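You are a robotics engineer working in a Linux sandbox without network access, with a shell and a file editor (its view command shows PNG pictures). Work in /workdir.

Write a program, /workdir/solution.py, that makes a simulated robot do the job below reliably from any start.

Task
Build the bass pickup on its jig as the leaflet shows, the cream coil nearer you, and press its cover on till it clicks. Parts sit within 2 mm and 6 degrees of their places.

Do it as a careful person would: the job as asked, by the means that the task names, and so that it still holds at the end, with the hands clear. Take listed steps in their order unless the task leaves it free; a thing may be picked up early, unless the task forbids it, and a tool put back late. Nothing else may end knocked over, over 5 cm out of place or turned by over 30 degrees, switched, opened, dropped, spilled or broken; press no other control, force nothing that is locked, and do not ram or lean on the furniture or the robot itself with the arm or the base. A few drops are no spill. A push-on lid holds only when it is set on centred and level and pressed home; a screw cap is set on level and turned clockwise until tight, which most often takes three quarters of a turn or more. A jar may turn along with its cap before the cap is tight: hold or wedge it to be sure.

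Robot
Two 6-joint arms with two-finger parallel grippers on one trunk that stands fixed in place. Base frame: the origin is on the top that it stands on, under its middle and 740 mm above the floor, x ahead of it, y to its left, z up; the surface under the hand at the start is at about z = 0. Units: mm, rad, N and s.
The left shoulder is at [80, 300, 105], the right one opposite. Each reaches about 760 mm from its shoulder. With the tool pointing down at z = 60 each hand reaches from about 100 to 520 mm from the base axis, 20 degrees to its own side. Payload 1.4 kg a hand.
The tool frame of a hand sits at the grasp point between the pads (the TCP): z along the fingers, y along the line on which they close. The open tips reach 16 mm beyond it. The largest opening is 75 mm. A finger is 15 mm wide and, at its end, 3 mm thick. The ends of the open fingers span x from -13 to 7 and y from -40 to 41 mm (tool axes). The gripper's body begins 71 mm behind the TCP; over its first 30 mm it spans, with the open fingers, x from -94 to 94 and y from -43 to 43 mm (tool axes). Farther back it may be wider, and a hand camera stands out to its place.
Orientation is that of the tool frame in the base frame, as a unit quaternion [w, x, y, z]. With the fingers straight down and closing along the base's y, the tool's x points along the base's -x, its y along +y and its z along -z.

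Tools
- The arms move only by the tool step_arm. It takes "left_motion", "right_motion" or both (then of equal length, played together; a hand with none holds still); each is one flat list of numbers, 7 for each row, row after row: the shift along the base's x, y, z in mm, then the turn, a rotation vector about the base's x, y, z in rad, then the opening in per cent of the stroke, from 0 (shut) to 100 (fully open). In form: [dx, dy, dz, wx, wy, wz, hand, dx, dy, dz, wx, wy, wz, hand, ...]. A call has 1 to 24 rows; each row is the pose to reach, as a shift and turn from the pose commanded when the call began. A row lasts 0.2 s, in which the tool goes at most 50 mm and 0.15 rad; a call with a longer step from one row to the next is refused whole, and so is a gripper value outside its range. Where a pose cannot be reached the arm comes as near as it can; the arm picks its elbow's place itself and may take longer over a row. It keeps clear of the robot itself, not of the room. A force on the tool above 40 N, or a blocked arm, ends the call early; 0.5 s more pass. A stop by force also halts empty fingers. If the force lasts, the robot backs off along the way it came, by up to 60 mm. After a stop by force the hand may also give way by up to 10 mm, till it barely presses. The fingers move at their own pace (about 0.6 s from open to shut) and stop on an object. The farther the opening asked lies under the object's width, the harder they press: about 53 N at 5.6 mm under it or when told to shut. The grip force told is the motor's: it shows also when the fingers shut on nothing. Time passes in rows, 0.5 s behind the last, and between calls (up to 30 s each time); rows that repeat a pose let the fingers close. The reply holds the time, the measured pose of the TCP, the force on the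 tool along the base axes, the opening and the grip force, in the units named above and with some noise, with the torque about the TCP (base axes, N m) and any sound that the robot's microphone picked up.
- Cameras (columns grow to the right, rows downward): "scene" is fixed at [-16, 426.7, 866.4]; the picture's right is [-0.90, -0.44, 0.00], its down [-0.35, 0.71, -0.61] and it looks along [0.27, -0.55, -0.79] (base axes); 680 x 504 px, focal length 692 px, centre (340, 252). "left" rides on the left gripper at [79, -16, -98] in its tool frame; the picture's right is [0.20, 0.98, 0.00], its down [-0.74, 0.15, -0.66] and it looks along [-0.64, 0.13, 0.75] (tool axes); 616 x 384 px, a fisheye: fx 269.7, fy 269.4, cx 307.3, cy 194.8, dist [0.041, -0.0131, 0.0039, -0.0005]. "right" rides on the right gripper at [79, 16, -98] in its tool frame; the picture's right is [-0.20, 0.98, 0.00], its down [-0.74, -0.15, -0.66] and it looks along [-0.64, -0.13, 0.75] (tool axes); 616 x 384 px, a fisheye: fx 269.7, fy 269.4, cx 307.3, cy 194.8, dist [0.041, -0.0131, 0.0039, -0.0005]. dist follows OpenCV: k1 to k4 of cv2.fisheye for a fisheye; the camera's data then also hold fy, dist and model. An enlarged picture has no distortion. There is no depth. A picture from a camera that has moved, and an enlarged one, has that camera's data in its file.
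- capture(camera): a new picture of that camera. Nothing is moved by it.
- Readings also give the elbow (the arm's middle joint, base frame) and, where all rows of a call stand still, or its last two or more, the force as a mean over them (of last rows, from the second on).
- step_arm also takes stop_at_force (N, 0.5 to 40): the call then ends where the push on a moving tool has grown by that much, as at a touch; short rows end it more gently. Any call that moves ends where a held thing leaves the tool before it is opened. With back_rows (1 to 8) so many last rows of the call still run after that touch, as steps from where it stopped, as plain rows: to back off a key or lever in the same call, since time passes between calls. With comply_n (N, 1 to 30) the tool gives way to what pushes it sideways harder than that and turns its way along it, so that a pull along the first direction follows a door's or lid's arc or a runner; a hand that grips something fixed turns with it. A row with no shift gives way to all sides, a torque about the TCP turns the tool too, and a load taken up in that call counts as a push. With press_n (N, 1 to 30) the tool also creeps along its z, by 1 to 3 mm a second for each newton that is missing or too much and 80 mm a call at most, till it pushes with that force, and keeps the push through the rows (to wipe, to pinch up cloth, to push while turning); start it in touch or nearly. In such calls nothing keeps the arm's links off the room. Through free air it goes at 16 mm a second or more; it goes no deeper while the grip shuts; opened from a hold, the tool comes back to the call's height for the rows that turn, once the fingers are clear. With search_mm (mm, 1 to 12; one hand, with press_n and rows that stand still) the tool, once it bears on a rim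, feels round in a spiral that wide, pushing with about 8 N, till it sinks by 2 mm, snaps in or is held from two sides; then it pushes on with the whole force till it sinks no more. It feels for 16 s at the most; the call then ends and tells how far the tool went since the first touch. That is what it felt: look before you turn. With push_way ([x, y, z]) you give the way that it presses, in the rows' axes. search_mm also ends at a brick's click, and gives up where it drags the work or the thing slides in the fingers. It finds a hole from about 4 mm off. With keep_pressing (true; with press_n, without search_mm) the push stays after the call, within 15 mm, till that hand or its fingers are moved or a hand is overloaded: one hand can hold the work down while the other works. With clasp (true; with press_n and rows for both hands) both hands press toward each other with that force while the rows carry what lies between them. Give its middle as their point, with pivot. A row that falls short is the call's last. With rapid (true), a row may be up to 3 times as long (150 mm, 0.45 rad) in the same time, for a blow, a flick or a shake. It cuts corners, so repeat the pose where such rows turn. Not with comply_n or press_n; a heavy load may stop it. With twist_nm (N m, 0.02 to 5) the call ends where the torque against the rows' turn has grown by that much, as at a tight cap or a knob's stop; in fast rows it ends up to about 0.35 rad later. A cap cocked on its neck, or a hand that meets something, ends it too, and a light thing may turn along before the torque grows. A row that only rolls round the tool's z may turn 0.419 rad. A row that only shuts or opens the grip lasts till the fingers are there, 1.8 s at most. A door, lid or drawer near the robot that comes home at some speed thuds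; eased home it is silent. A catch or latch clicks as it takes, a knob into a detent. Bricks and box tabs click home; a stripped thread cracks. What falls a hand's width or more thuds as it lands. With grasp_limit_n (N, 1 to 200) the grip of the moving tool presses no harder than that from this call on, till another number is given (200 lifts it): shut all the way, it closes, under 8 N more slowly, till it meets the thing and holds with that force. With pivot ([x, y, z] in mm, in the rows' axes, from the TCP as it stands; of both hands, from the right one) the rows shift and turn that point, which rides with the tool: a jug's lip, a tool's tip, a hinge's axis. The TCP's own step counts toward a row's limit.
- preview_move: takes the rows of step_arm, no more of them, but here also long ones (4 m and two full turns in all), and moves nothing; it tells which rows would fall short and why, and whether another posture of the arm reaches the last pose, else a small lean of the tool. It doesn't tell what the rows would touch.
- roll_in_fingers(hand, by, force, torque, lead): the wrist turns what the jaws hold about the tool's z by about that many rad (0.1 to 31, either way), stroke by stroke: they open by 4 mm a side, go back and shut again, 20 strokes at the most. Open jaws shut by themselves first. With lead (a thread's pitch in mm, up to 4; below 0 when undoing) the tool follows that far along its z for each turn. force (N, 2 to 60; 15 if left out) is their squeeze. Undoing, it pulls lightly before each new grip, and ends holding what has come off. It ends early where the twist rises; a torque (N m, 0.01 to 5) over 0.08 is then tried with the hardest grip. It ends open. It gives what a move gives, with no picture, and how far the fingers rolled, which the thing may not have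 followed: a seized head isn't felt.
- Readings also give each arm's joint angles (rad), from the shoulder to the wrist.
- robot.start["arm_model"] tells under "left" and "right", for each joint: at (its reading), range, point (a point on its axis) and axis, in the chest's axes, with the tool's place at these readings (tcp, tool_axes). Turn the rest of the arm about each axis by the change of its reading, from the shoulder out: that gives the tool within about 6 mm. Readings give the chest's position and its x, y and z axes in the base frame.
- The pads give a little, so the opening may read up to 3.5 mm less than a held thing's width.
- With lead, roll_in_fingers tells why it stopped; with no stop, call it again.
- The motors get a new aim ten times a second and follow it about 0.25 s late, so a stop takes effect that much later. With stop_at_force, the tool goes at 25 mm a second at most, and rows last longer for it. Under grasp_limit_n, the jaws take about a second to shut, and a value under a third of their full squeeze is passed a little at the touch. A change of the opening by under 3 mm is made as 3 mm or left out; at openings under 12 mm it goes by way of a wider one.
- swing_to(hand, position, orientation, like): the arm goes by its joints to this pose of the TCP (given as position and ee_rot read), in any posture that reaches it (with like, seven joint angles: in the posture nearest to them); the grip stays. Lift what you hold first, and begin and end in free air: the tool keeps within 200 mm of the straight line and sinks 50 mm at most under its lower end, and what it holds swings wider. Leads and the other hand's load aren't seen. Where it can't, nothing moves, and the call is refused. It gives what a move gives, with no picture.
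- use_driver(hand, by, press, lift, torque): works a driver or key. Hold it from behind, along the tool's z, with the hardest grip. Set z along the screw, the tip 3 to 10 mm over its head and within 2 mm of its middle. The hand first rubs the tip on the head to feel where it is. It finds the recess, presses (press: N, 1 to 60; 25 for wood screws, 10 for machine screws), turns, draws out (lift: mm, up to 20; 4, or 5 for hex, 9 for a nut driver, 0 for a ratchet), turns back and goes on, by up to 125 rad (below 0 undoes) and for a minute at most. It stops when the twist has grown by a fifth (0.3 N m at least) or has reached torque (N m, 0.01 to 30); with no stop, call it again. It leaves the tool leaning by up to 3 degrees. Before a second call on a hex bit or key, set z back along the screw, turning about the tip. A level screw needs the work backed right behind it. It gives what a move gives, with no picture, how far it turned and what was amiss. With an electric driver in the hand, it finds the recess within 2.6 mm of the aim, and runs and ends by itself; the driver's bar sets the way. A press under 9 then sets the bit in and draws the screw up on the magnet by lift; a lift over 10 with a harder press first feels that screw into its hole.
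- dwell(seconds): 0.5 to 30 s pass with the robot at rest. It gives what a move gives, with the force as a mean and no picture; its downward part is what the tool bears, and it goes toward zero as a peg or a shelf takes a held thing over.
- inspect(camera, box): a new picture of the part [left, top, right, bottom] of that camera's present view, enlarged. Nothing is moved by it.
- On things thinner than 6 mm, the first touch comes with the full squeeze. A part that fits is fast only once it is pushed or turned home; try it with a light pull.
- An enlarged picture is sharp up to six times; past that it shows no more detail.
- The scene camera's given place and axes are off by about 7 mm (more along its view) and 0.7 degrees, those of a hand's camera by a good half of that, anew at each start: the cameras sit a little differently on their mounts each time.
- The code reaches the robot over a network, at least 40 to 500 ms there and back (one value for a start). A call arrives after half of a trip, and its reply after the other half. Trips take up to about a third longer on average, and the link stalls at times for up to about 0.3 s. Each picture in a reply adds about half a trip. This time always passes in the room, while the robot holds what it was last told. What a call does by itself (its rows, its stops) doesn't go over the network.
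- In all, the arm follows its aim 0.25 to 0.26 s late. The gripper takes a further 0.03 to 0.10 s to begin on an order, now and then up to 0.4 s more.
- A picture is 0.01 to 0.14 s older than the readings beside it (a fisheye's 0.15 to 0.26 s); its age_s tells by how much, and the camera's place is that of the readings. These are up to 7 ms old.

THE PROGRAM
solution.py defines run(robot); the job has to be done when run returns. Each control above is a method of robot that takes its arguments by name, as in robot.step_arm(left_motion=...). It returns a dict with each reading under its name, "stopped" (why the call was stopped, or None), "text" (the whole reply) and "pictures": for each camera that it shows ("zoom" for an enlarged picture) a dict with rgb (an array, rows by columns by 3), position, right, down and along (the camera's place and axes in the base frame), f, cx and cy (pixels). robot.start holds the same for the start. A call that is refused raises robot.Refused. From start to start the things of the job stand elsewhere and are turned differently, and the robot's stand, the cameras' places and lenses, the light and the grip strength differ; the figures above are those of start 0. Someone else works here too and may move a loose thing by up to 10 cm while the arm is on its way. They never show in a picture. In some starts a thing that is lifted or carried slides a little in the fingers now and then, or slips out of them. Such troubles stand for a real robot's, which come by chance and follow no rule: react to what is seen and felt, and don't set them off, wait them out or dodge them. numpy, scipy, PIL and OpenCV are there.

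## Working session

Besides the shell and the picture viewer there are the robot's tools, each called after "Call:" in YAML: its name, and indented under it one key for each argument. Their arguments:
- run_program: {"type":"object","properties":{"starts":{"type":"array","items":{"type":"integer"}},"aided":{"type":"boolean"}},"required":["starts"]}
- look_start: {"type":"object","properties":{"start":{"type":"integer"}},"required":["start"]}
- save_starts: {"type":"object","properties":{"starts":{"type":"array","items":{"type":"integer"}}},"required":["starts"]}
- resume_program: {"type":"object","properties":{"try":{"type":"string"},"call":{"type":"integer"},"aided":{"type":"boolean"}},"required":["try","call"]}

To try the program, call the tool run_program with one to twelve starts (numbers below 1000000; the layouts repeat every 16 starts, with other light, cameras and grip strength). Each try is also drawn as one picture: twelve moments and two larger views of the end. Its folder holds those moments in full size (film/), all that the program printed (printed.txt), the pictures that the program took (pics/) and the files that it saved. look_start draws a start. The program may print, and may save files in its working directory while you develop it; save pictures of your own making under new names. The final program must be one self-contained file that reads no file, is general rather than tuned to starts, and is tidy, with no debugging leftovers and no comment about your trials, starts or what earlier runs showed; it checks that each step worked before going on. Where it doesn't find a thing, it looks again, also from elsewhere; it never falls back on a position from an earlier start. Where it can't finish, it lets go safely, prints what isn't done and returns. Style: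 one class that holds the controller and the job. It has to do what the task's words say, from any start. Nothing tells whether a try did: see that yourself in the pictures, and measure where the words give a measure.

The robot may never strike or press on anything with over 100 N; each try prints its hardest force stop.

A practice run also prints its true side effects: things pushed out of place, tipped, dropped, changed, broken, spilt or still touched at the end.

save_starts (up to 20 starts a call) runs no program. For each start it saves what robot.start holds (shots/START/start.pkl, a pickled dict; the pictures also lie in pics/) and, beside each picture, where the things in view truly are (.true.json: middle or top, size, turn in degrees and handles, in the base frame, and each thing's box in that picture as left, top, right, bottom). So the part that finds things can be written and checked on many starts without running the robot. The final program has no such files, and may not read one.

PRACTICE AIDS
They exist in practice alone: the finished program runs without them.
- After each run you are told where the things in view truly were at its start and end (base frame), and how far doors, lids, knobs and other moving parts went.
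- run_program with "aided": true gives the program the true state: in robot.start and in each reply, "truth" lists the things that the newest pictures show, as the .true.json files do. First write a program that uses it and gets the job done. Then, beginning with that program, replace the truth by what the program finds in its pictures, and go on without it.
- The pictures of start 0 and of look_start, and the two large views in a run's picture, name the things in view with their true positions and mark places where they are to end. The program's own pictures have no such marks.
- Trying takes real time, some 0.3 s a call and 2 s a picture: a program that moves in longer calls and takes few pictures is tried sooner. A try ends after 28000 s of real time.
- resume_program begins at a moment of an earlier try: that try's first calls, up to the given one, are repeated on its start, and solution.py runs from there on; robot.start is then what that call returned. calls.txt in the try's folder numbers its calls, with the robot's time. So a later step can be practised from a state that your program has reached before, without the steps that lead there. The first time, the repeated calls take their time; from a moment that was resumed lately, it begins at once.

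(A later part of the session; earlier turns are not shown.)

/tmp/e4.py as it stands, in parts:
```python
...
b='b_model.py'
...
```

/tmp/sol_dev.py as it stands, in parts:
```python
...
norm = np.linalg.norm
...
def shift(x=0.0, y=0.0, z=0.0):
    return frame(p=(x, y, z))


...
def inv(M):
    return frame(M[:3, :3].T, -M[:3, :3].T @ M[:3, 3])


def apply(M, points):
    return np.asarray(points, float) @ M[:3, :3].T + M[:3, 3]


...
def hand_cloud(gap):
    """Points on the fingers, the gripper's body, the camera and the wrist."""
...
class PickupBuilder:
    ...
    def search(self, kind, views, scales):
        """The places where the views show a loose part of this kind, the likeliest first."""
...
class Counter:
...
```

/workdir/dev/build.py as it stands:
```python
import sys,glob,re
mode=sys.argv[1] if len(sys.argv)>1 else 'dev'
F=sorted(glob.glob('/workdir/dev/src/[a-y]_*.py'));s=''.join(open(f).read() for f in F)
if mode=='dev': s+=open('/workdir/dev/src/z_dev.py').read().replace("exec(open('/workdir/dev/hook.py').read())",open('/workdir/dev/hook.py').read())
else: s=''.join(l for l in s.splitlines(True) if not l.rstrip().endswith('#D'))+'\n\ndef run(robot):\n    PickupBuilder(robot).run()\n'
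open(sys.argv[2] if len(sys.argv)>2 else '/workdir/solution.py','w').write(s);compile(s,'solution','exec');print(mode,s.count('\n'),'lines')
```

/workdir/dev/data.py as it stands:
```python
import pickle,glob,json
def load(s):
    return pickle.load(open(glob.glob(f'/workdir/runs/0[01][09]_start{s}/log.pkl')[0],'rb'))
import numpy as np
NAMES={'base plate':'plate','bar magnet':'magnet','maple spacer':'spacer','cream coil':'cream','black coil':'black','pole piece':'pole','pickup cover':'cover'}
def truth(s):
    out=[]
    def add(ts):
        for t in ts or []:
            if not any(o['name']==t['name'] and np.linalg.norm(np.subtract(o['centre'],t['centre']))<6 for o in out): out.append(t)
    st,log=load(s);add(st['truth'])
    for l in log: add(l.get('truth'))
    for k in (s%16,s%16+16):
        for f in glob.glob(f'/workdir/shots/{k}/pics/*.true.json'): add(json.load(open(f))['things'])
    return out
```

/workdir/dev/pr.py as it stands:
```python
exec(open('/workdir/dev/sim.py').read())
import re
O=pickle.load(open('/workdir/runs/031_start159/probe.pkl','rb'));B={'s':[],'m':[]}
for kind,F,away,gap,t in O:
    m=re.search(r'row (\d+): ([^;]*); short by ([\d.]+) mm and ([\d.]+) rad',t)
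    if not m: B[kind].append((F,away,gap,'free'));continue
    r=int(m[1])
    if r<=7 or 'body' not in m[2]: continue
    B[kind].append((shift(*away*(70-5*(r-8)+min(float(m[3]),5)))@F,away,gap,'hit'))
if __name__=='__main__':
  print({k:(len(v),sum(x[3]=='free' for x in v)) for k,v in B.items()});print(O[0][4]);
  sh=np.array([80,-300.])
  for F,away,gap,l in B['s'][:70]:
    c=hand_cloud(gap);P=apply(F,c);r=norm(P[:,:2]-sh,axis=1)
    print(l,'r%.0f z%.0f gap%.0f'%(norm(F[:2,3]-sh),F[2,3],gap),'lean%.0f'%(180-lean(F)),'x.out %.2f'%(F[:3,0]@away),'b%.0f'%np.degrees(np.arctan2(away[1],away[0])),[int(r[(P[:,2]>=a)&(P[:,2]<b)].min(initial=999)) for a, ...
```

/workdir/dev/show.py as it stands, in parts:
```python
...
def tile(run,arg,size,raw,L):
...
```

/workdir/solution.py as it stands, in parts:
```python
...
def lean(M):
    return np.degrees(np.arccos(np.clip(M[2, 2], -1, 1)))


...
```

View /workdir/shots/15/pics/000_scene.png

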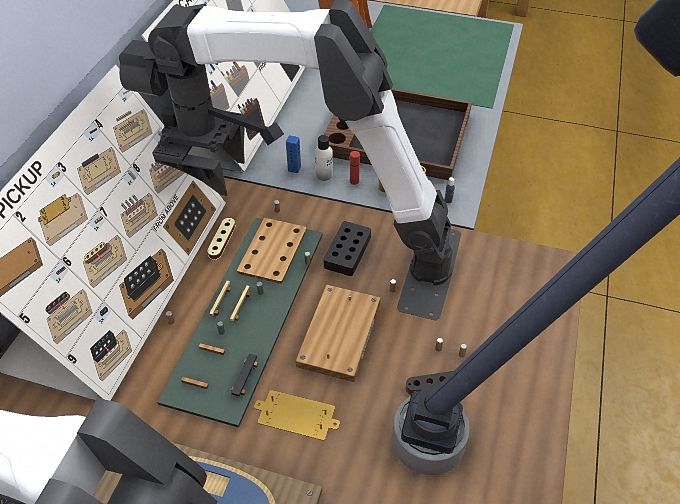

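```bash
cd /workdir; cat dev/sim.py; sed -n '/^class Hook/,$p' runs/031_start159/solution.py | head -60; cat > dev/pr2.py <<'E'
exec(open('/workdir/dev/pr.py').read().split("if __name__")[0])
S=pickle.load(open('/workdir/shots/15/start.pkl','rb'))
print(S['arm_model']['right']['point'][:3], S['chest position'])
for k in 'sm':
  for F,away,gap,l in B[k]:
    if l=='hit' and k=='s':
      print('%4.0f %4.0f %3.0f  lean %2.0f gap %2.0f'%(*F[:3,3],180-lean(F),gap), np.round(F[:3,0],1), np.round(F[:3,2],1))
E
python3 dev/pr2.py | head -50
```

```text
# offline helpers: a builder without a robot
import sys,os,subprocess,glob,json;sys.path.insert(0,'/workdir/dev')
subprocess.run(['python3','/workdir/dev/build.py','dev','/tmp/sol_dev.py'],stdout=subprocess.DEVNULL);exec(compile(open('/tmp/sol_dev.py').read(),'/tmp/sol_dev.py','exec'))
import data
os.chdir('/tmp')
class Fake:
    Refused=Exception
    def __init__(s,st): s.start=st
def offline(st):
    b=Hook(Fake(st));b.out=sys.stdout;return b
TR=pickle.load(open('/workdir/dev/truth.pkl','rb'))
def old_builder(s):
    """builder with the old survey logs, calibrated"""
    st,log=data.load(s);b=offline(st);b.note=lambda *a:None;b.fitted=lambda *a:None;b.all=[];b.fviews=[]
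    for l in log:
        if l.get('kind') in('survey','cal','finger'):
            b.take_in(l['reading']);v=make_view(l['pic']);v.q,v.gap,v.n=b.q,b.gap,-1;b.set_camera(v);(b.fviews if l['kind']=='finger' else b.all).append(v)
    b.views=b.all[:9];return b
def run_builder(run):
    run=glob.glob('/workdir/runs/'+run.replace('_','_start'))[0];L=pickle.load(open(run+'/log.pkl','rb'));b=offline(L['start']);b.note=lambda *a:None;b.fitted=lambda *a:None
    F=sorted(glob.glob(f'{run}/pics/*_zoom.png'),key=lambda f:int(os.path.basename(f).split('_')[0]));b.L=L
    def view(i):
        r=L['rec'][i];v=Record(rgb=cv2.GaussianBlur(cv2.imread(F[i])[:,:,::-1].astype(np.float32),(0,0),.6),f=r['f'],centre=r['centre'],mask=np.zeros((616,616),np.uint8),q=r['q'],gap=r['gap'],n=r['n']);b.set_camera(v);return v
    b.view=view;k=[i for i,r in enumerate(L['rec']) if r['f']>500][0];b.all=[view(i) for i in range(k)];b.fviews=[view(i) for i in range(k,k+3)];b.views=b.all[:len(SURVEY)];return b
def recal(b):
    it=iter(b.all[len(b.views):]);fv=iter(b.fviews if len(b.fviews)==3 else [b.fviews[k] for k in(4,1,0)]);n=[len(b.all)-len(b.views)]
    def look(box=WIDE):
        v=next(fv) if box==FINGERS else next(it);b.gap=v.gap;return v
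    def wr(p):
        n[0]-=1;return n[0]>=0
    b.look=look;b.travel=lambda p:None;b.set_opening=lambda w:None;b.within_reach=wr;b.find_jig();b.calibrate()
    for k in('look','travel','set_opening','within_reach'): del b.__dict__[k]
    return b
def true_things(s):
    out=[]
    for t in TR[32+s%16]:
        if t['name'] in NAMES:
            k=NAMES[t['name']];c=np.array(t['centre']);P=shift(c[0],c[1],t['foot_top_z'][0])@turn(t['yaw'])
            if k=='pole' and c[2]<6: P=shift(c[0],c[1],4.75)@turn(t['yaw'],90)@shift(z=-12)
            out.append(new_thing(k,P))
    return out
def report(b,s):
    T=true_things(s);mid=lambda t:apply(t.pose,(0,0,12 if t.kind=='pole' else 0));o=[]
    d=np.median([mid(b.parts(k)[0])-mid([t for t in T if t.kind==k][0]) for k in('magnet','cover','mat') if b.parts(k)],0)*[1,1,0]
    ok=lambda p,t:p.kind==t.kind and norm((mid(p)-mid(t)-d)[:2])<15
    for t in T:
        m=[p for p in b.things if ok(p,t)]
        if not m: o.append('MISS %s %d,%d'%(t.kind,*t.pose[:2,3]))
        elif t.kind=='pole' and abs(mid(m[0])[2]-mid(t)[2])>3: o.append('LEVEL %d,%d'%(*t.pose[:2,3],))
    o+=['false %s %d,%d,%d:%.2f'%(p.kind,*mid(p),p.rating) for p in b.things[4:] if not any(ok(p,t) for t in T)]
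    print(s,s%16,*['%s %.2f'%(k[:3],min(p.rating for p in b.parts(k))) for k in('plate','cover','black coil','cream coil','magnet','spacer') if b.parts(k)],'pole',np.array([p.rating for p in b.parts('pole') if any(ok(p,t) for t in T)][-3:]),*o,flush=True)
def mapped(run,call=None):
    b=run_builder(run);L=b.L;b.errors,b.mount=L['errors'],L['mount']
    T=L['things'] if call is None else [r for r in L['rec'] if r['n']<=call][-1]['things']
    b.things=[new_thing(k,p) for k,p,_ in T]
    for t,(k,p,bu) in zip(b.things,T): t.built=bu
    b.borders,b.wood=L.get('borders') if isinstance(L.get('borders'),list) else [],L.get('wood')
    b.jig=b.parts('jig',True)[0];b.note=print;b.robot.r.preview_move=lambda **k:{'text':'ok'}
    b.q=b.solve(shift(*b.jig.pose[:2,3],80)@DOWN);b.hand=b.pose_at(b.q+b.errors);return b
class Hook(Dev):
    def run(s):
        import re
        s.park_left_arm();rng=np.random.default_rng(1);out=[]
        s.travel(shift(200,-180,90)@turn(45)@DOWN)
        def probe(kind,F,away,gap):
            S=shift(*away*80)@F
            if not(s.within_reach(F,.02) and s.within_reach(S,.02)): return False
            s.opening=gap;qs=s.solve(S);q1=s.solve(shift(*away*130)@shift(z=40)@F) if s.within_reach(shift(*away*130)@shift(z=40)@F,0) else qs
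            mid=np.r_[s.q[0],q1[1:]] if kind=='m' else (s.q+q1)/2
            poses=[s.pose_at(q) for q in list(np.linspace(s.q,mid,4)[1:])+list(np.linspace(mid,q1,4)[1:])]+[S]+[shift(*away*d)@F for d in np.arange(70,-1,-5)]
            try: t=s.robot.preview_move(right_motion=s.rows(s.pose_at(s.q),poses))['text']
            except s.robot.Refused as e: t='ref '+str(e)
            out.append((kind,F,away,gap,t));return True
        n=0
        while n<260:
            b=np.radians(rng.uniform(-20,130));away=np.array([np.cos(b),np.sin(b),0]);t=np.array([-away[1],away[0],0])
            R=expm(t*np.radians(rng.uniform(10,60)))@expm(away*np.radians(rng.normal(0,8)))
            F=frame(R,s.shoulder[:3,3]+away*rng.uniform(45,60)+[0,0,rng.uniform(2,22)])@turn(np.degrees(b)+rng.uniform(-120,120))@DOWN
            n+=probe('s',F,away,rng.choice([14.5,25.5,38]))
        n=0
        while n<260:
            b=np.radians(rng.uniform(-110,40));away=np.array([np.cos(b),np.sin(b),0]);t=np.array([-away[1],away[0],0])
            R=expm(t*np.radians(rng.uniform(-15,45)))@expm(away*np.radians(rng.normal(0,15)))
            F=frame(R,away*rng.uniform(55,85)+[0,0,rng.choice([rng.uniform(2,20),rng.uniform(2,20),rng.uniform(20,130)])])@turn(rng.uniform(0,360))@DOWN
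            n+=probe('m',F,away,rng.choice([14.5,38,68]))
        pickle.dump(out,open('probe.pkl','wb'))



def run(robot):
    d = Hook.resumed(robot, *RESUME) if RESUME else Hook(robot)
    try:
        d.run()
    except Exception:
        print(traceback.format_exc()[-500:]); d.note(traceback.format_exc()[-600:])
    d.note('END t', d.reading['t']); d.save()
[[60.0, -300.0, -40.9], [80.0, -299.9, 0.0], [80.0, -299.9, 0.0]] [0.0, 0.1, 105.0]
 122 -186  12  lean 24 gap 26 [-0.9  0.5  0. ] [-0.2 -0.3 -0.9]
 133 -314   7  lean 43 gap 26 [-0.2 -1.   0.2] [-0.7 -0.  -0.7]
 127 -198  16  lean 48 gap 26 [ 0.7 -0.7  0.3] [-0.3 -0.7 -0.7]
 128 -289  19  lean 50 gap 38 [ 0.2 -1.   0.1] [-0.7 -0.2 -0.6]
 138 -204  16  lean 24 gap 38 [ 0.7 -0.7  0.1] [-0.3 -0.3 -0.9]
 153 -262  21  lean 21 gap 14 [-0.5  0.9  0.1] [-0.3 -0.1 -0.9]
 119 -311   8  lean 51 gap 38 [-0.5 -0.6  0.6] [-0.8  0.1 -0.6]
 143 -290  10  lean 30 gap 26 [-0.1  1.  -0.1] [-0.5 -0.1 -0.9]
 137 -242  19  lean 46 gap 26 [-0.2 -0.8  0.6] [-0.6 -0.4 -0.7]
 139 -226  19  lean 44 gap 26 [ 0.3 -0.8  0.5] [-0.4 -0.6 -0.7]
 102 -254   8  lean 29 gap 26 [-1.  -0.   0.3] [-0.2 -0.4 -0.9]
 133 -263  18  lean 39 gap 38 [ 0.  -1.   0.2] [-0.6 -0.2 -0.8]
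 143 -300  17  lean 36 gap 38 [-0.8 -0.1  0.6] [-0.6  0.1 -0.8]
 121 -319  17  lean 35 gap 26 [-0.7  0.5  0.6] [-0.5  0.3 -0.8]
 129 -225   6  lean 35 gap 14 [-0.4 -0.8  0.5] [-0.  -0.6 -0.8]
 164 -324  11  lean 21 gap 14 [ 0.2 -1.   0. ] [-0.3 -0.1 -0.9]
 134 -250   7  lean 17 gap 14 [-1.   0.3  0. ] [-0.1 -0.3 -1. ]
 114 -297   6  lean 29 gap 38 [-0.8  0.3  0.5] [-0.5  0.  -0.9]
 143 -202   3  lean 15 gap 14 [ 0.6 -0.8  0.1] [-0.2 -0.2 -1. ]
  96 -182  15  lean 23 gap 14 [ 0.1 -0.9  0.3] [-0.2 -0.4 -0.9]
 122 -313   2  lean 21 gap 14 [-0.7  0.7  0.3] [-0.3  0.1 -0.9]
 125 -313   4  lean 42 gap 38 [-0.3  0.9  0.3] [-0.7  0.  -0.7]
  98 -238  18  lean 34 gap 26 [-0.9  0.   0.4] [-0.4 -0.4 -0.8]
 138 -287   7  lean 34 gap 38 [-0.1  1.  -0. ] [-0.6 -0.1 -0.8]
 100 -250  10  lean 42 gap 14 [-0.9  0.1  0.4] [-0.4 -0.5 -0.7]
 137 -209  21  lean 24 gap 38 [-0.  -0.9  0.3] [-0.2 -0.3 -0.9]
 152 -294  18  lean 24 gap 14 [-0.7 -0.6  0.4] [-0.4 -0.1 -0.9]
 130 -284  17  lean 19 gap 38 [-0.8  0.5  0.3] [-0.3 -0.  -0.9]
 134 -249   5  lean 38 gap 14 [ 0.1 -0.9  0.4] [-0.5 -0.4 -0.8]
 142 -224  18  lean 23 gap 26 [-0.3  0.9 -0.1] [-0.3 -0.2 -0.9]
 129 -265   6  lean 41 gap 14 [-0.6 -0.6  0.5] [-0.7  0.1 -0.8]
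 139 -323   7  lean 25 gap 26 [-0.6 -0.7  0.4] [-0.4 -0.2 -0.9]
 129 -254  16  lean 17 gap 38 [-1.   0.2  0.1] [-0.1 -0.3 -1. ]
  99 -230  12  lean 55 gap 38 [-0.4 -0.5  0.8] [-0.2 -0.8 -0.6]
 115 -250  17  lean 46 gap 26 [-0.6  0.8  0.2] [-0.6 -0.3 -0.7]
 124 -208  17  lean 23 gap 26 [-0.9  0.3 -0. ] [-0.1 -0.4 -0.9]
 126 -269   6  lean 43 gap 38 [-0.2  1.  -0. ] [-0.7 -0.1 -0.7]
 169 -317  12  lean 17 gap 26 [0.2 1.  0.2] [-0.2  0.2 -1. ]
  99 -228  19  lean 36 gap 26 [-0.7 -0.4  0.6] [-0.4 -0.4 -0.8]
 112 -224   9  lean 58 gap 26 [-0.2 -0.6  0.8] [-0.7 -0.5 -0.5]
 116 -267  10  lean 49 gap 38 [-0.9  0.4  0.1] [-0.4 -0.7 -0.7]
 111 -313   5  lean 50 gap 14 [-0.5  0.7  0.5] [-0.8 -0.  -0.6]
 139 -221   5  lean 15 gap 38 [-0.9  0.4 -0.1] [ 0.  -0.3 -1. ]
 128 -272  14  lean 41 gap 38 [-0.7 -0.4  0.6] [-0.6 -0.2 -0.8]
  94 -219   4  lean 51 gap 26 [-0.2 -0.6  0.8] [-0.3 -0.7 -0.6]
  96 -240   9  lean 50 gap 14 [-0.9  0.2  0.4] [-0.4 -0.6 -0.6]
 132 -304  19  lean 34 gap 26 [-0.5 -0.7  0.5] [-0.5 -0.2 -0.8]
 137 -277   8  lean 26 gap 26 [-0.3 -0.9  0.2] [-0.4  0.  -0.9]
 111 -233  15  lean 28 gap 14 [-0.7 -0.5  0.5] [-0.3 -0.4 -0.9]Exception ignored on flushing sys.stdout:
BrokenPipeError: [Errno 32] Broken pipe
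```

```bash
cd /workdir; cat > dev/pr2.py <<'E'
exec(open('/workdir/dev/pr.py').read().split("if __name__")[0])
def bd(P,x,y,top,r,at):
    over=np.abs(P-[*at,top/2])-[x,y,top/2];flat=over[:,:2]+r
    flat=norm(np.maximum(flat,0),axis=-1)+np.minimum(flat.max(-1),0)-r
    return norm(np.maximum(np.c_[flat,over[:,2]],0),axis=1)+np.minimum(np.maximum(flat,over[:,2]),0)
rows=[]
for F,away,gap,l in B['s']:
    c=hand_cloud(gap);P=apply(F,c)
    d1=bd(P,36,98,6,0,(60,-300));d2=bd(P,36,36,130,30,(60,-300))
    Fi=inv(F)
    rows.append((l,d1.min(),c[d1.argmin()],d2.min(),c[d2.argmin()],gap,180-lean(F),F[:3,3],F[:3,0]@away))
for r in sorted(rows,key=lambda r:r[1]): print('%4s plate %5.1f %-18s cyl %5.1f %-22s gap %2.0f lean %2.0f at %s xo %.1f'%(r[0],r[1],np.round(r[2]),r[3],np.round(r[4]),r[5],r[6],np.round(r[7]),r[8]))
E
python3 dev/pr2.py
```

```text
 hit plate  -3.0 [-6. 17. -6.]      cyl  46.6 [ 6. 13.  0.]          gap 26 lean 51 at [  94. -219.    4.] xo -0.6
 hit plate  -3.0 [-1. -7. -3.]      cyl  38.2 [ 6. -7.  0.]          gap 14 lean 56 at [  71. -222.    3.] xo -0.6
free plate  -2.9 [-16.  30. -36.]   cyl   3.7 [  6. -19.   0.]       gap 38 lean 56 at [  85. -260.    6.] xo -0.5
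 hit plate  -2.9 [-6. 22.  0.]      cyl  40.4 [ 6. 19.  0.]          gap 38 lean 55 at [  99. -230.   12.] xo -0.6
 hit plate  -2.4 [ 2. 10.  0.]      cyl  24.0 [  6. -10.   0.]       gap 14 lean 50 at [  96. -240.    9.] xo -0.3
 hit plate  -1.5 [ 6. 16.  0.]      cyl  11.3 [  6. -16.   0.]       gap 26 lean 29 at [ 102. -254.    8.] xo -0.7
 hit plate  -0.5 [-2. 10.  0.]      cyl  13.2 [ 102.    0. -101.]    gap 14 lean 24 at [  91. -209.    8.] xo -0.9
 hit plate   0.1 [ 2. 10.  0.]      cyl  17.0 [  6. -10.   0.]       gap 14 lean 42 at [ 100. -250.   10.] xo -0.5
free plate   1.4 [ 6. 22.  0.]      cyl   5.3 [  6. -22.   0.]       gap 38 lean 38 at [ 102. -263.   13.] xo -0.6
 hit plate   2.2 [6. 7. 0.]         cyl  43.8 [  6. -10.   0.]       gap 14 lean 53 at [ 104. -223.    5.] xo -0.3
free plate   4.8 [ 6. 10.  0.]      cyl  14.1 [ 6. 10.  0.]          gap 14 lean 58 at [ 109. -272.    6.] xo -0.6
 hit plate   4.9 [-2. 16.  0.]      cyl  21.6 [  6. -16.   0.]       gap 26 lean 34 at [  98. -238.   18.] xo -0.5
free plate   5.5 [  6. -10.   0.]   cyl   4.2 [  6. -10.   0.]       gap 14 lean 36 at [ 107. -309.    5.] xo -0.8
free plate   5.7 [ 2. 10.  0.]      cyl  15.6 [  6. -10.   0.]       gap 14 lean 54 at [ 106. -264.    9.] xo -0.5
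 hit plate   6.4 [-6. 16.  0.]      cyl  49.6 [  6. -13.   0.]       gap 26 lean 58 at [ 112. -224.    9.] xo -0.6
 hit plate   7.5 [-6. 10.  0.]      cyl  17.5 [  6. -10.   0.]       gap 14 lean 46 at [  87. -243.   22.] xo -0.5
 hit plate   7.8 [-6. 16.  0.]      cyl  32.9 [  6. -16.   0.]       gap 26 lean 36 at [  99. -228.   19.] xo -0.7
 hit plate   8.1 [-6. 22.  0.]      cyl  52.2 [  6. -19.   0.]       gap 38 lean 44 at [  78. -208.   21.] xo -0.7
 hit plate   8.7 [-6. 10.  0.]      cyl  43.3 [  6. -10.   0.]       gap 14 lean 45 at [  90. -219.   22.] xo -0.7
 hit plate   8.9 [-6. 10.  0.]      cyl  27.2 [  6. -10.   0.]       gap 14 lean 40 at [  90. -233.   22.] xo -0.6
free plate   9.2 [  6. -10.   0.]   cyl   9.4 [  6. -10.   0.]       gap 14 lean 23 at [ 115. -309.    5.] xo -0.8
 hit plate   9.4 [ 6. 19.  0.]      cyl   5.2 [  6. -22.   0.]       gap 38 lean 55 at [ 106. -283.    2.] xo -0.5
 hit plate   9.8 [  6. -22.   0.]   cyl   6.5 [  86.    0. -101.]    gap 38 lean 29 at [ 114. -297.    6.] xo -0.8
free plate  10.4 [ 6. 10.  0.]      cyl   6.4 [  6. -10.   0.]       gap 14 lean 46 at [ 106. -281.   13.] xo -0.6
 hit plate  10.7 [ 6. -7.  0.]      cyl   8.7 [  6. -10.   0.]       gap 14 lean 50 at [ 111. -313.    5.] xo -0.6
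 hit plate  10.8 [-2. 13.  0.]      cyl  69.6 [ 6. 16.  0.]          gap 26 lean 55 at [ 108. -197.   12.] xo -0.5
 hit plate  10.9 [ 6. 13.  0.]      cyl  57.8 [  6. -16.   0.]       gap 26 lean 47 at [ 108. -204.    8.] xo -0.2
free plate  11.2 [  6. -22.   0.]   cyl  12.5 [  6. -19.   0.]       gap 38 lean 47 at [ 114. -305.    3.] xo -0.7
 hit plate  11.3 [ 6. 10.  0.]      cyl  25.9 [ 102.    0. -101.]    gap 14 lean 28 at [ 111. -233.   15.] xo -0.8
 hit plate  12.9 [  6. -10.   0.]   cyl  12.4 [  6. -10.   0.]       gap 14 lean 40 at [ 114. -316.   10.] xo -0.7
 hit plate  13.5 [ 2. 10.  0.]      cyl  21.8 [  86.    0. -101.]    gap 14 lean 13 at [ 103. -232.   19.] xo -0.7
 hit plate  13.5 [ 6. 16.  0.]      cyl  16.1 [ 102.   32. -101.]    gap 26 lean 20 at [ 124. -198.    6.] xo -0.9
free plate  13.6 [  6. -22.   0.]   cyl  12.4 [  6. -22.   0.]       gap 38 lean 54 at [ 117. -293.    6.] xo -0.5
free plate  13.7 [  6. -10.   0.]   cyl  13.3 [  6. -10.   0.]       gap 14 lean 41 at [ 116. -289.    4.] xo -0.6
free plate  14.6 [ 6. 16.  0.]      cyl  16.7 [  6. -13.   0.]       gap 26 lean 50 at [ 115. -285.   10.] xo -0.6
 hit plate  14.7 [  6. -19.   0.]   cyl  31.5 [  6. -22.   0.]       gap 38 lean 20 at [ 117. -231.    2.] xo -0.6
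free plate  15.1 [  6. -19.   0.]   cyl   5.9 [  86.    0. -101.]    gap 38 lean 25 at [ 113. -295.   12.] xo -0.9
 hit plate  15.4 [6. 7. 0.]         cyl  62.7 [  6. -10.   0.]       gap 14 lean 33 at [  92. -195.   19.] xo -0.6
 hit plate  15.4 [ 2. 16.  0.]      cyl  36.4 [ 102.    0. -101.]    gap 26 lean 33 at [ 120. -230.   16.] xo -0.8
 hit plate  15.8 [  6. -10.   0.]   cyl  17.1 [  6. -10.   0.]       gap 14 lean 21 at [ 122. -313.    2.] xo -0.8
free plate  16.2 [  6. -22.   0.]   cyl  18.8 [ 6. 19.  0.]          gap 38 lean 53 at [ 117. -311.    2.] xo -0.6
free plate  17.3 [  6. -16.   0.]   cyl  19.3 [  6. -13.   0.]       gap 26 lean 53 at [ 118. -312.    2.] xo -0.6
 hit plate  17.4 [  6. -22.   0.]   cyl  13.8 [  6. -22.   0.]       gap 38 lean 42 at [ 125. -313.    4.] xo -0.5
 hit plate  17.5 [6. 7. 0.]         cyl  10.4 [ 102.    0. -101.]    gap 14 lean 12 at [ 114. -186.    8.] xo -1.0
 hit plate  17.8 [  2. -16.   0.]   cyl  19.6 [  6. -16.   0.]       gap 26 lean 44 at [ 126. -322.    6.] xo -0.4
 hit plate  18.3 [  2. -16.   0.]   cyl  75.9 [  6. -16.   0.]       gap 26 lean 40 at [  76. -176.   10.] xo -0.5
 hit plate  18.5 [  6. -16.   0.]   cyl  56.4 [  8. -44. -78.]       gap 26 lean 12 at [ 124. -193.   11.] xo -0.1
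 hit plate  18.8 [6. 7. 0.]         cyl  32.0 [ 102.   32. -101.]    gap 14 lean 23 at [  96. -182.   15.] xo -0.9
 hit plate  18.9 [ 6. 10.  0.]      cyl  25.0 [ 102.    0. -101.]    gap 14 lean 33 at [ 125. -236.    4.] xo -0.8
 hit plate  19.0 [-6. 10.  0.]      cyl  24.4 [-6. 10.  0.]          gap 14 lean 49 at [ 122. -267.    3.] xo 0.4
 hit plate  19.1 [  6. -16.   0.]   cyl   4.4 [  70.    0. -101.]    gap 26 lean 19 at [ 125. -295.   13.] xo -0.8
 hit plate  19.3 [ 6. 13.  0.]      cyl  12.2 [ 6. 16.  0.]          gap 26 lean 48 at [ 117. -297.   10.] xo -0.6
 hit plate  19.6 [  6. -22.   0.]   cyl  18.5 [ -6. -22.   0.]       gap 38 lean 43 at [ 126. -269.    6.] xo 0.3
 hit plate  19.8 [  6. -16.   0.]   cyl  19.2 [  6. -16.   0.]       gap 26 lean 35 at [ 121. -319.   17.] xo -0.8
 hit plate  19.9 [ 6. 19.  0.]      cyl  13.0 [  6. -22.   0.]       gap 38 lean 49 at [ 116. -267.   10.] xo -0.6
 hit plate  19.9 [ 2. 19.  0.]      cyl  11.8 [ 6. 22.  0.]          gap 38 lean 51 at [ 119. -311.    8.] xo -0.4
 hit plate  20.0 [  6. -16.   0.]   cyl  77.0 [ -6. -16.   0.]       gap 26 lean 24 at [ 122. -186.   12.] xo 0.0
 hit plate  20.2 [  6. -13.   0.]   cyl  76.3 [ -6. -16.   0.]       gap 26 lean 45 at [ 115. -187.   10.] xo 0.1
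 hit plate  20.9 [-6. 19.  0.]      cyl  72.6 [ 6. 22.  0.]          gap 38 lean 49 at [ 125. -196.   12.] xo -0.5
free plate  21.2 [ 6. 13.  0.]      cyl  18.8 [  6. -13.   0.]       gap 26 lean 46 at [ 119. -304.   12.] xo -0.7
 hit plate  21.3 [  6. -19.   0.]   cyl  11.6 [  6. -22.   0.]       gap 38 lean 26 at [ 121. -286.   16.] xo -0.7
free plate  21.3 [ 6. 19.  0.]      cyl  13.1 [  6. -22.   0.]       gap 38 lean 33 at [ 117. -297.   15.] xo -0.8
 hit plate  21.3 [-6.  7.  0.]      cyl  26.3 [-6. 10.  0.]          gap 14 lean 46 at [ 119. -258.   14.] xo 0.2
 hit plate  21.9 [-2. 16.  0.]      cyl  78.0 [ 6. 16.  0.]          gap 26 lean 40 at [ 115. -185.   14.] xo -0.5
 hit plate  22.0 [ 6. 11. -3.]      cyl  29.5 [ 102.   16. -101.]    gap 14 lean 35 at [ 129. -225.    6.] xo -0.8
 hit plate  22.4 [  6. -13.   0.]   cyl  24.1 [ -6. -16.   0.]       gap 26 lean 46 at [ 115. -250.   17.] xo 0.1
 hit plate  23.3 [ 6. 22.  0.]      cyl  31.8 [ 6. 19.  0.]          gap 38 lean 41 at [ 128. -272.   14.] xo -0.8
 hit plate  23.6 [  6. -10.   0.]   cyl  69.4 [ -6. -10.   0.]       gap 14 lean 44 at [ 128. -206.    9.] xo 0.5
 hit plate  23.6 [  6. -10.   0.]   cyl  23.0 [  6. -10.   0.]       gap 14 lean 53 at [ 126. -284.    9.] xo -0.2
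 hit plate  23.8 [  6. -13.   0.]   cyl  57.9 [  6. -16.   0.]       gap 26 lean 23 at [ 124. -208.   17.] xo -0.2
 hit plate  24.1 [  6. -10.   0.]   cyl  32.1 [  6. -10.   0.]       gap 14 lean 34 at [ 125. -253.   14.] xo -0.4
 hit plate  24.3 [-6. 13.  0.]      cyl  43.3 [-6. 16.  0.]          gap 26 lean 40 at [ 123. -230.   12.] xo 0.2
 hit plate  24.4 [-6. 16.  0.]      cyl  53.0 [ 6. 13.  0.]          gap 26 lean 52 at [ 128. -233.   11.] xo -0.7
 hit plate  24.4 [ 6. 16.  0.]      cyl  14.4 [  70.   32. -101.]    gap 26 lean 24 at [ 132. -278.   11.] xo -0.8
 hit plate  24.9 [-6. 10.  0.]      cyl  82.9 [ 6. 10.  0.]          gap 14 lean 41 at [ 127. -190.   10.] xo -0.1
 hit plate  24.9 [ 6. 22.  0.]      cyl  25.0 [ 102.    0. -101.]    gap 38 lean 39 at [ 126. -283.    8.] xo -0.8
 hit plate  24.9 [ -6. -22.   0.]   cyl  78.7 [  6. -22.   0.]       gap 38 lean 53 at [  69. -172.   11.] xo -0.3
 hit plate  25.1 [-6. 16.  0.]      cyl  79.9 [-2. 16.  0.]          gap 26 lean 43 at [ 122. -186.   15.] xo 0.0
 hit plate  25.2 [  6. -22.   0.]   cyl  18.8 [  6. -22.   0.]       gap 38 lean 19 at [ 130. -284.   17.] xo -0.7
 hit plate  25.4 [-6. 16.  0.]      cyl  72.8 [ 6. 16.  0.]          gap 26 lean 48 at [ 127. -198.   16.] xo -0.2
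 hit plate  26.1 [ 6. 16.  0.]      cyl  19.6 [ 6. 16.  0.]          gap 26 lean 29 at [ 129. -300.   16.] xo -0.6
 hit plate  26.2 [ 6. 10.  0.]      cyl  25.3 [ 6. 10.  0.]          gap 14 lean 47 at [ 129. -305.    5.] xo -0.3
 hit plate  26.2 [-6. 16.  0.]      cyl  42.9 [ 6. 16.  0.]          gap 26 lean 36 at [ 134. -241.    5.] xo -0.2
 hit plate  26.3 [ 6. 10.  0.]      cyl  27.5 [ 102.   32. -101.]    gap 14 lean 41 at [ 129. -265.    6.] xo -0.8
 hit plate  26.3 [  6. -10.   0.]   cyl   4.3 [  86.    0. -101.]    gap 14 lean 23 at [ 129. -302.    9.] xo -0.9
 hit plate  26.3 [ 6. 16.  0.]      cyl  15.5 [ 102.   32. -101.]    gap 26 lean 20 at [ 138. -221.    4.] xo -0.8
 hit plate  26.5 [-6. 22.  0.]      cyl  43.2 [ 102.   32. -101.]    gap 38 lean 24 at [ 137. -209.   21.] xo -0.7
 hit plate  26.8 [  6. -16.   0.]   cyl  27.9 [  6. -16.   0.]       gap 26 lean 17 at [ 137. -322.   11.] xo -0.6
 hit plate  26.8 [  6. -22.   0.]   cyl  24.3 [ -2. -22.   0.]       gap 38 lean 34 at [ 138. -287.    7.] xo 0.1
 hit plate  27.2 [-6. 10.  0.]      cyl  74.3 [ 6. 10.  0.]          gap 14 lean 46 at [ 126. -199.   20.] xo -0.3
 hit plate  27.2 [-6. 22.  0.]      cyl  23.7 [ 6. 22.  0.]          gap 38 lean 36 at [ 138. -305.    8.] xo 0.0
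 hit plate  27.3 [  6. -10.   0.]   cyl  48.4 [ -6. -10.   0.]       gap 14 lean 36 at [ 133. -238.    4.] xo 0.3
 hit plate  27.5 [ 6. 16.  0.]      cyl  25.3 [ 6. 16.  0.]          gap 26 lean 43 at [ 133. -314.    7.] xo 0.0
 hit plate  27.7 [ 6. 16.  0.]      cyl  37.9 [ 102.   32. -101.]    gap 26 lean 34 at [ 136. -244.   10.] xo -0.7
 hit plate  27.7 [ 6. 16.  0.]      cyl  28.8 [ 6. 16.  0.]          gap 26 lean 26 at [ 137. -277.    8.] xo -0.6
 hit plate  27.9 [ 6. 10.  0.]      cyl  45.2 [6. 7. 0.]             gap 14 lean 39 at [ 129. -244.   18.] xo -0.8
 hit plate  28.2 [  6. -22.   0.]   cyl  29.2 [  6. -22.   0.]       gap 38 lean 26 at [ 142. -272.    3.] xo -0.2
 hit plate  28.3 [  6. -22.   0.]   cyl  40.4 [  7. -46. -70.]       gap 38 lean 15 at [ 139. -221.    5.] xo -0.3
 hit plate  28.5 [ 6. 10.  0.]      cyl  38.1 [6. 7. 0.]             gap 14 lean 39 at [ 129. -257.   17.] xo -0.8
 hit plate  28.5 [-6. 22.  0.]      cyl  21.3 [ 2. 22.  0.]          gap 38 lean 41 at [ 133. -282.   16.] xo -0.0
 hit plate  29.2 [ -6. -16.   0.]   cyl  23.7 [  6. -16.   0.]       gap 26 lean 45 at [ 129. -325.   19.] xo -0.1
 hit plate  29.4 [-6. 10.  0.]      cyl  42.6 [ 6. 10.  0.]          gap 14 lean 38 at [ 134. -249.    5.] xo -0.5
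 hit plate  29.5 [  6. -19.   0.]   cyl  28.0 [  6. -22.   0.]       gap 38 lean 17 at [ 129. -254.   16.] xo -0.7
 hit plate  29.6 [ 6. 16.  0.]      cyl  19.3 [  86.   32. -101.]    gap 26 lean 25 at [ 139. -323.    7.] xo -0.4
 hit plate  29.6 [  6. -10.   0.]   cyl  29.7 [  6. -10.   0.]       gap 14 lean 28 at [ 136. -288.    3.] xo -0.4
 hit plate  29.9 [-6. 22.  0.]      cyl  64.7 [ 6. 22.  0.]          gap 38 lean 24 at [ 138. -204.   16.] xo -0.2
 hit plate  29.9 [  6. -10.   0.]   cyl  34.0 [  8. -44. -78.]       gap 14 lean 17 at [ 134. -250.    7.] xo -0.6
 hit plate  30.0 [-6. 22.  0.]      cyl  26.7 [ 6. 22.  0.]          gap 38 lean 39 at [ 133. -263.   18.] xo -0.4
 hit plate  30.4 [  6. -10.   0.]   cyl  43.0 [ -6. -10.   0.]       gap 14 lean 44 at [ 134. -251.   14.] xo 0.1
 hit plate  30.6 [ 6. 16.  0.]      cyl  22.8 [ 6. 16.  0.]          gap 26 lean 34 at [ 132. -304.   19.] xo -0.5
 hit plate  30.6 [-6. 10.  0.]      cyl  82.0 [  8.  44. -78.]       gap 14 lean 23 at [ 130. -189.   19.] xo -0.1
 hit plate  31.0 [-21.   7. -18.]   cyl  73.0 [-55.  44. -78.]       gap 14 lean 28 at [ 139. -205.    3.] xo 0.4
 hit plate  31.1 [-6. 22.  0.]      cyl  35.6 [ 6. 22.  0.]          gap 38 lean 38 at [ 140. -256.   19.] xo -0.4
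 hit plate  31.1 [-8. 22. -3.]      cyl  42.0 [ 6. 22.  0.]          gap 38 lean 23 at [ 149. -252.    3.] xo -0.3
 hit plate  31.3 [ 6. 16.  0.]      cyl  23.0 [ 102.   16. -101.]    gap 26 lean 31 at [ 143. -245.    5.] xo -0.8
 hit plate  32.6 [-2. 10.  0.]      cyl  48.8 [ 6. 10.  0.]          gap 14 lean 47 at [ 137. -245.    6.] xo -0.5
 hit plate  32.8 [-13.  12.  -9.]   cyl  66.6 [  8.  44. -78.]       gap 14 lean 15 at [ 143. -202.    3.] xo -0.3
 hit plate  33.2 [ -6. -19.   0.]   cyl  19.2 [  6. -22.   0.]       gap 38 lean 47 at [ 131. -295.   17.] xo -0.1
 hit plate  33.3 [-6. 19.  0.]      cyl  18.3 [-6. 22.  0.]          gap 38 lean 50 at [ 128. -289.   19.] xo 0.0
 hit plate  33.4 [-6. 16.  0.]      cyl  58.3 [ 6. 16.  0.]          gap 26 lean 44 at [ 139. -226.   19.] xo -0.3
 hit plate  33.4 [-6. 16.  0.]      cyl  36.5 [-2. 16.  0.]          gap 26 lean 27 at [ 143. -270.    7.] xo -0.0
 hit plate  33.8 [-13.   7.  -9.]   cyl  66.5 [-55.  44. -78.]       gap 14 lean 24 at [ 137. -203.   13.] xo 0.4
 hit plate  34.0 [-6. 16.  0.]      cyl  49.9 [ 6. 16.  0.]          gap 26 lean 46 at [ 137. -242.   19.] xo -0.6
 hit plate  34.3 [ 6. 16.  0.]      cyl  10.1 [ 102.    0. -101.]    gap 26 lean 26 at [ 145. -239.   15.] xo -0.9
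 hit plate  34.4 [ 6. 16.  0.]      cyl  32.2 [ 6. 16.  0.]          gap 26 lean 32 at [ 141. -278.   13.] xo -0.5
 hit plate  34.5 [ -6. -22.   0.]   cyl  29.4 [ -6. -22.   0.]       gap 38 lean 31 at [ 145. -308.   12.] xo 0.2
 hit plate  34.8 [  6. -16.   0.]   cyl  53.5 [-55. -44. -78.]       gap 26 lean 23 at [ 142. -224.   18.] xo 0.4
 hit plate  35.2 [  6. -10.   0.]   cyl  57.9 [-34. -44. -78.]       gap 14 lean 23 at [ 139. -220.   20.] xo 0.1
 hit plate  35.5 [  6. -16.   0.]   cyl  34.0 [ -2. -16.   0.]       gap 26 lean 30 at [ 143. -290.   10.] xo 0.1
 hit plate  35.9 [-6. 10.  0.]      cyl  60.5 [ 6. 10.  0.]          gap 14 lean 46 at [ 137. -226.   21.] xo -0.5
 hit plate  37.0 [  6. -16.   0.]   cyl  33.9 [  6. -16.   0.]       gap 26 lean 25 at [ 144. -282.   15.] xo -0.3
 hit plate  38.6 [  6. -22.   0.]   cyl  24.8 [ 102.    0. -101.]    gap 38 lean 32 at [ 139. -293.   12.] xo -0.8
 hit plate  39.6 [  6. -10.   0.]   cyl  43.6 [ -6. -10.   0.]       gap 14 lean 34 at [ 140. -257.   18.] xo 0.4
 hit plate  40.5 [-16.  12. -12.]   cyl  44.3 [-13.  44. -78.]       gap 14 lean 23 at [ 149. -267.    4.] xo 0.2
 hit plate  43.2 [-8. 16. -3.]      cyl  47.7 [-13.  44. -78.]       gap 26 lean 18 at [ 155. -259.    7.] xo 0.0
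 hit plate  43.5 [-8. 16. -3.]      cyl  48.8 [-34.  44. -78.]       gap 26 lean 22 at [ 153. -250.    9.] xo 0.2
 hit plate  43.6 [-6. 10.  0.]      cyl  38.0 [-6. 10.  0.]          gap 14 lean 41 at [ 143. -298.   20.] xo 0.4
 hit plate  45.1 [ 6. 19.  0.]      cyl  36.4 [ 102.    0. -101.]    gap 38 lean 36 at [ 143. -300.   17.] xo -0.8
 hit plate  45.2 [ 6. 10.  0.]      cyl  43.3 [ 6. 10.  0.]          gap 14 lean 31 at [ 149. -307.   17.] xo -0.1
 hit plate  48.6 [ 6. 10.  0.]      cyl  24.5 [  86.   32. -101.]    gap 14 lean 24 at [ 152. -294.   18.] xo -0.7
 hit plate  49.6 [  6. -10.   0.]   cyl  48.3 [  8. -44. -78.]       gap 14 lean 21 at [ 153. -262.   21.] xo -0.1
 hit plate  49.9 [  6. -10.   0.]   cyl  24.7 [ 102.   32. -101.]    gap 14 lean 31 at [ 151. -310.   11.] xo -0.9
 hit plate  50.2 [ 6. 16.  0.]      cyl  44.8 [  8.  44. -78.]       gap 26 lean 16 at [ 162. -326.    8.] xo -0.3
 hit plate  50.7 [ -6. -16.   0.]   cyl  46.5 [ -6. -16.   0.]       gap 26 lean 27 at [ 156. -281.   20.] xo 0.4
 hit plate  53.0 [ 6. 10.  0.]      cyl  23.2 [ 102.   32. -101.]    gap 14 lean 20 at [ 157. -243.   22.] xo -0.9
 hit plate  53.2 [ 6. 16.  0.]      cyl  19.0 [ 102.   32. -101.]    gap 26 lean 24 at [ 161. -261.   11.] xo -0.9
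 hit plate  55.2 [-6. 22.  0.]      cyl  44.9 [-51.  46. -70.]       gap 38 lean 18 at [ 172. -318.    5.] xo 0.4
 hit plate  56.0 [-11.  17.  -6.]   cyl  47.7 [-13.  44. -78.]       gap 26 lean 18 at [ 167. -277.   16.] xo 0.2
 hit plate  57.9 [ -6. -16.   0.]   cyl  48.9 [  8. -44. -78.]       gap 26 lean 17 at [ 169. -317.   12.] xo 0.0
 hit plate  58.7 [-6. 10.  0.]      cyl  49.7 [-34.  44. -78.]       gap 14 lean 21 at [ 164. -324.   11.] xo 0.4
 hit plate  64.4 [-11. -23.  -6.]   cyl  44.0 [-74. -46. -70.]       gap 38 lean 18 at [ 181. -313.    6.] xo 0.4
 hit plate  66.5 [ 6. 10.  0.]      cyl  15.5 [ 102.   32. -101.]    gap 14 lean 11 at [ 174. -260.    8.] xo -0.8
```

```bash
cd /workdir; cat > dev/pr3.py <<'E'
import pickle,collections,re
O=pickle.load(open('/workdir/runs/031_start159/probe.pkl','rb'))
c=collections.Counter(re.sub(r'[\d.]+','N',o[4])[:150] for o in O if o[0]=='s')
for k,v in c.most_common(12): print(v,k)
for o in O[:14]: print(o[4][:700]);print()
E
python3 dev/pr3.py
```

```text
34 right hand would fall short: row N, N, N, N, N, N, N, N, N, N, N, N, N, N, N, N, N, N (row N: the arm would meet the robot's body; short by N mm and N
31 right hand would fall short: row N, N, N, N, N, N, N, N, N, N, N, N, N, N, N, N, N, N, N (row N: the arm would meet the robot's body; short by N mm an
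21 right hand would fall short: row N, N, N, N, N, N, N, N, N, N, N, N, N, N, N, N (row N: the arm would meet the robot's body; short by N mm and N rad; 
21 right hand would fall short: row N, N, N, N, N, N, N, N, N, N, N, N, N, N, N, N, N (row N: the arm would meet the robot's body; short by N mm and N ra
17 right hand would fall short: row N, N, N, N, N, N, N (row N: the arm would meet the robot's body; short by N mm and N rad; no clear posture reaches th
16 every row is in reach
16 right hand would fall short: row N, N, N, N, N, N, N, N, N, N, N (row N: the arm would meet the robot's body; short by N mm and N rad; no clear postur
14 right hand would fall short: row N, N, N, N, N (row N: the arm would meet the robot's body; short by N mm and N rad; no clear posture reaches the last
12 right hand would fall short: row N, N, N, N, N, N, N, N, N (row N: the arm would meet the robot's body; short by N mm and N rad; no clear posture reac
10 right hand would fall short: row N, N, N (row N: the arm would meet the robot's body; short by N mm and N rad; no clear posture reaches the last pose 
8 right hand would fall short: row N, N, N, N, N, N, N, N, N, N, N, N, N (row N: the arm would meet the robot's body; short by N mm and N rad; no clear 
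8 right hand would fall short: row N, N, N, N, N, N, N, N (row N: the arm would meet the robot's body; short by N mm and N rad; no clear posture reaches
every row is in reach

right hand would fall short: row 7, 8, 9, 10, 11, 12, 13, 14, 15, 16, 17, 18, 19, 20, 21, 22 (row 7: the arm would meet the robot's body; short by 31.0 mm and 0.0 rad; no clear posture reaches the last pose from here)

right hand would fall short: row 6, 7, 8, 9, 10, 11, 12, 13, 14, 15, 16, 17, 18, 19, 20, 21, 22 (row 6: the arm would meet the robot's body; short by 8.0 mm and 0.07 rad; no clear posture reaches the last pose from here)

right hand would fall short: row 9, 10, 11, 12, 13, 14, 15, 16, 17, 18, 19, 20, 21, 22 (row 9: the arm would meet the robot's body; short by 8.0 mm and 0.0 rad; no clear posture reaches the last pose from here)

right hand would fall short: row 5, 6, 7, 8, 9, 10, 11, 12, 13, 14, 15, 16, 17, 18, 19, 20, 21, 22 (row 5: the arm would meet the robot's body; short by 12.0 mm and 0.07 rad; no clear posture reaches the last pose from here)

right hand would fall short: row 19, 20, 21, 22 (row 19: the arm would meet the robot's body; short by 5.0 mm and 0.0 rad; no clear posture reaches the last pose from here)

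right hand would fall short: row 10, 11, 12, 13, 14, 15, 16, 17, 18, 19, 20, 21, 22 (row 10: the arm would meet the robot's body; short by 7.0 mm and 0.0 rad; no clear posture reaches the last pose from here)

right hand would fall short: row 18, 19, 20, 21, 22 (row 18: the arm would meet the robot's body; short by 3.0 mm and 0.0 rad; no clear posture reaches the last pose from here)

right hand would fall short: row 9, 10, 11, 12, 13, 14, 15, 16, 17, 18, 19, 20, 21, 22 (row 9: the arm would meet the robot's body; short by 4.0 mm and 0.0 rad; no clear posture reaches the last pose from here)

right hand would fall short: row 14, 15, 16, 17, 18, 19, 20, 21, 22 (row 14: the arm would meet the robot's body; short by 3.0 mm and 0.0 rad; no clear posture reaches the last pose from here)

right hand would fall short: row 5, 6, 7, 8, 9, 10, 11, 12, 13, 14, 15, 16, 17, 18, 19, 20, 21, 22 (row 5: the arm would meet the robot's body; short by 40.0 mm and 0.454 rad; no clear posture reaches the last pose from here)

right hand would fall short: row 21, 22 (row 21: the arm would meet the robot's body; short by 4.0 mm and 0.0 rad; no clear posture reaches the last pose from here; it does with the tool turned by [0.052, 0.524, -0.017] rad about the base axes)

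right hand would fall short: row 16, 17, 18, 19, 20, 21, 22 (row 16: the arm would meet the robot's body; short by 8.0 mm and 0.0 rad; no clear posture reaches the last pose from here)

right hand would fall short: row 14, 15, 16, 17, 18, 19, 20, 21, 22 (row 14: the arm would meet the robot's body; short by 6.0 mm and 0.0 rad; no clear posture reaches the last pose from here)
```

```bash
cd /workdir; cat > dev/pr4.py <<'E'
exec(open('/workdir/dev/pr.py').read().split("if __name__")[0])
B={'s':[],'m':[]}
for kind,F,away,gap,t in O:
    m=re.search(r'row (\d+): ([^;]*); short by ([\d.]+) mm and ([\d.]+) rad',t)
    if not m: B[kind].append((F,away,gap,'free'));continue
    r=int(m[1])
    if r<=7 or 'body' not in m[2]: continue
    B[kind].append((shift(*away*(70-5*(r-8)+float(m[3])))@F,away,gap,'hit',float(m[3])))
def bd(P,x,y,top,r,at):
    over=np.abs(P-[*at,top/2])-[x,y,top/2];flat=over[...,:2]+r
    flat=norm(np.maximum(flat,0),axis=-1)+np.minimum(flat.max(-1),0)-r
    return norm(np.maximum(np.stack([flat,over[...,2]],-1),0),axis=-1)+np.minimum(np.maximum(flat,over[...,2]),0)
D=B['s'];Fs=np.array([d[0] for d in D]);G=np.array([d[2] for d in D]);H=np.array([d[3]=='hit' for d in D])
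print(np.bincount([int(d[4]) for d in D if d[3]=='hit']))
def caps(p):
    out=[]
    t=np.linspace(0,1,12)[:,None]
    for s in(-1,1):
        a=np.r_[p[0],s*p[1],p[2]];b=np.r_[p[3],s*p[4],p[5]]
        out.append((a*(1-t)+b*t)[None]+np.c_[0*G,s*G/2,0*G][:,None])
    P=np.concatenate(out,1);R=np.r_[np.tile(p[6]*(1-t[:,0])+p[7]*t[:,0],2)]
    ex=p[8:20].reshape(3,4)
    P=np.concatenate([P,np.tile(ex[None,:,:3],(len(G),1,1))],1);R=np.r_[R,ex[:,3]]
    return np.einsum('nij,nkj->nki',Fs[:,:3,:3],P)+Fs[:,None,:3,3],R
def model(p):
    P,R=caps(p)
    d1=bd(P,36,p[20],p[21],0,(60,-300))-R;d2=bd(P,p[22],p[22],130,p[22],(60,-300))-R
    return np.minimum(d1,d2)
def res(p):
    d=model(p).min(1);return np.r_[np.where(H,d,np.minimum(d,0)),(p-p0)/40]
rng=np.random.default_rng(0);best=[]
base=np.r_[-5,3,-10,-40,10,-60,25,30, 85,16,-110,45, -45,0,-100,70, -45,0,-170,60, 98,6,36]
for k in range(30):
    p0=base;r=least_squares(res,base+rng.normal(0,8,len(base))*(k>0),loss='soft_l1',f_scale=2);best.append((r.cost,r.x))
best.sort(key=lambda b:b[0])
for c,p in best[:4]: print(round(c),np.round(p),np.round(np.percentile(res(p)[:len(D)],[2,10,25,50,75,90,98]),1))
p=best[0][1];d=model(p)
for i in np.argsort(d.min(1)):
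    if abs(d[i].min())>5: print(D[i][3],round(d[i].min()),d[i].argmin(),np.round(Fs[i,:3,3]),G[i],round(180-lean(Fs[i])),np.round(Fs[i,:3,0],1))
E
python3 dev/pr4.py
```

```text
[ 0  0  0 20 30 24 24 22 15  0  1]
176 [ -12.   16.  121.    5.   22.  -14.   81.   82.  100.   23. -117.  142.  -45.   -0. -100.   70.  -45.    0. -170.   60.   99. -156.  -77.] [-2.5 -2.2 -1.1 -0.1  1.   2.2  4. ]
549 [  20.   41.    6.  -81.   81.    3.  -13.  -31.   91.   21.  -80.   16.  -32.  -32. -105.   73.  -45.   -0. -170.   60.  108.   67.   42.] [-7.8 -4.3 -1.7  0.   2.1  4.7  8.8]
594 [   1.  -55.   11.  -63.   68.   -4.    1.   -8.   93.   23.  -88.   23.  -12.  -45.  -82.   52.  -45.    0. -170.   60.   97.   34.   38.] [-9.2 -4.8 -2.2  0.   1.9  4.6  9.4]
598 [  14.   32.    9.  -99.   71.  -50.   -7.    3.   95.   21.  -88.   17.  -31.  -31. -100.   72.  -51.   -3. -177.   56.  104.   52.   43.] [-7.5 -4.6 -2.4  0.   2.6  5.1  9.8]
hit 6 2 [ 140. -220.    5.] 38.0 15 [-0.9  0.4 -0.1]
```

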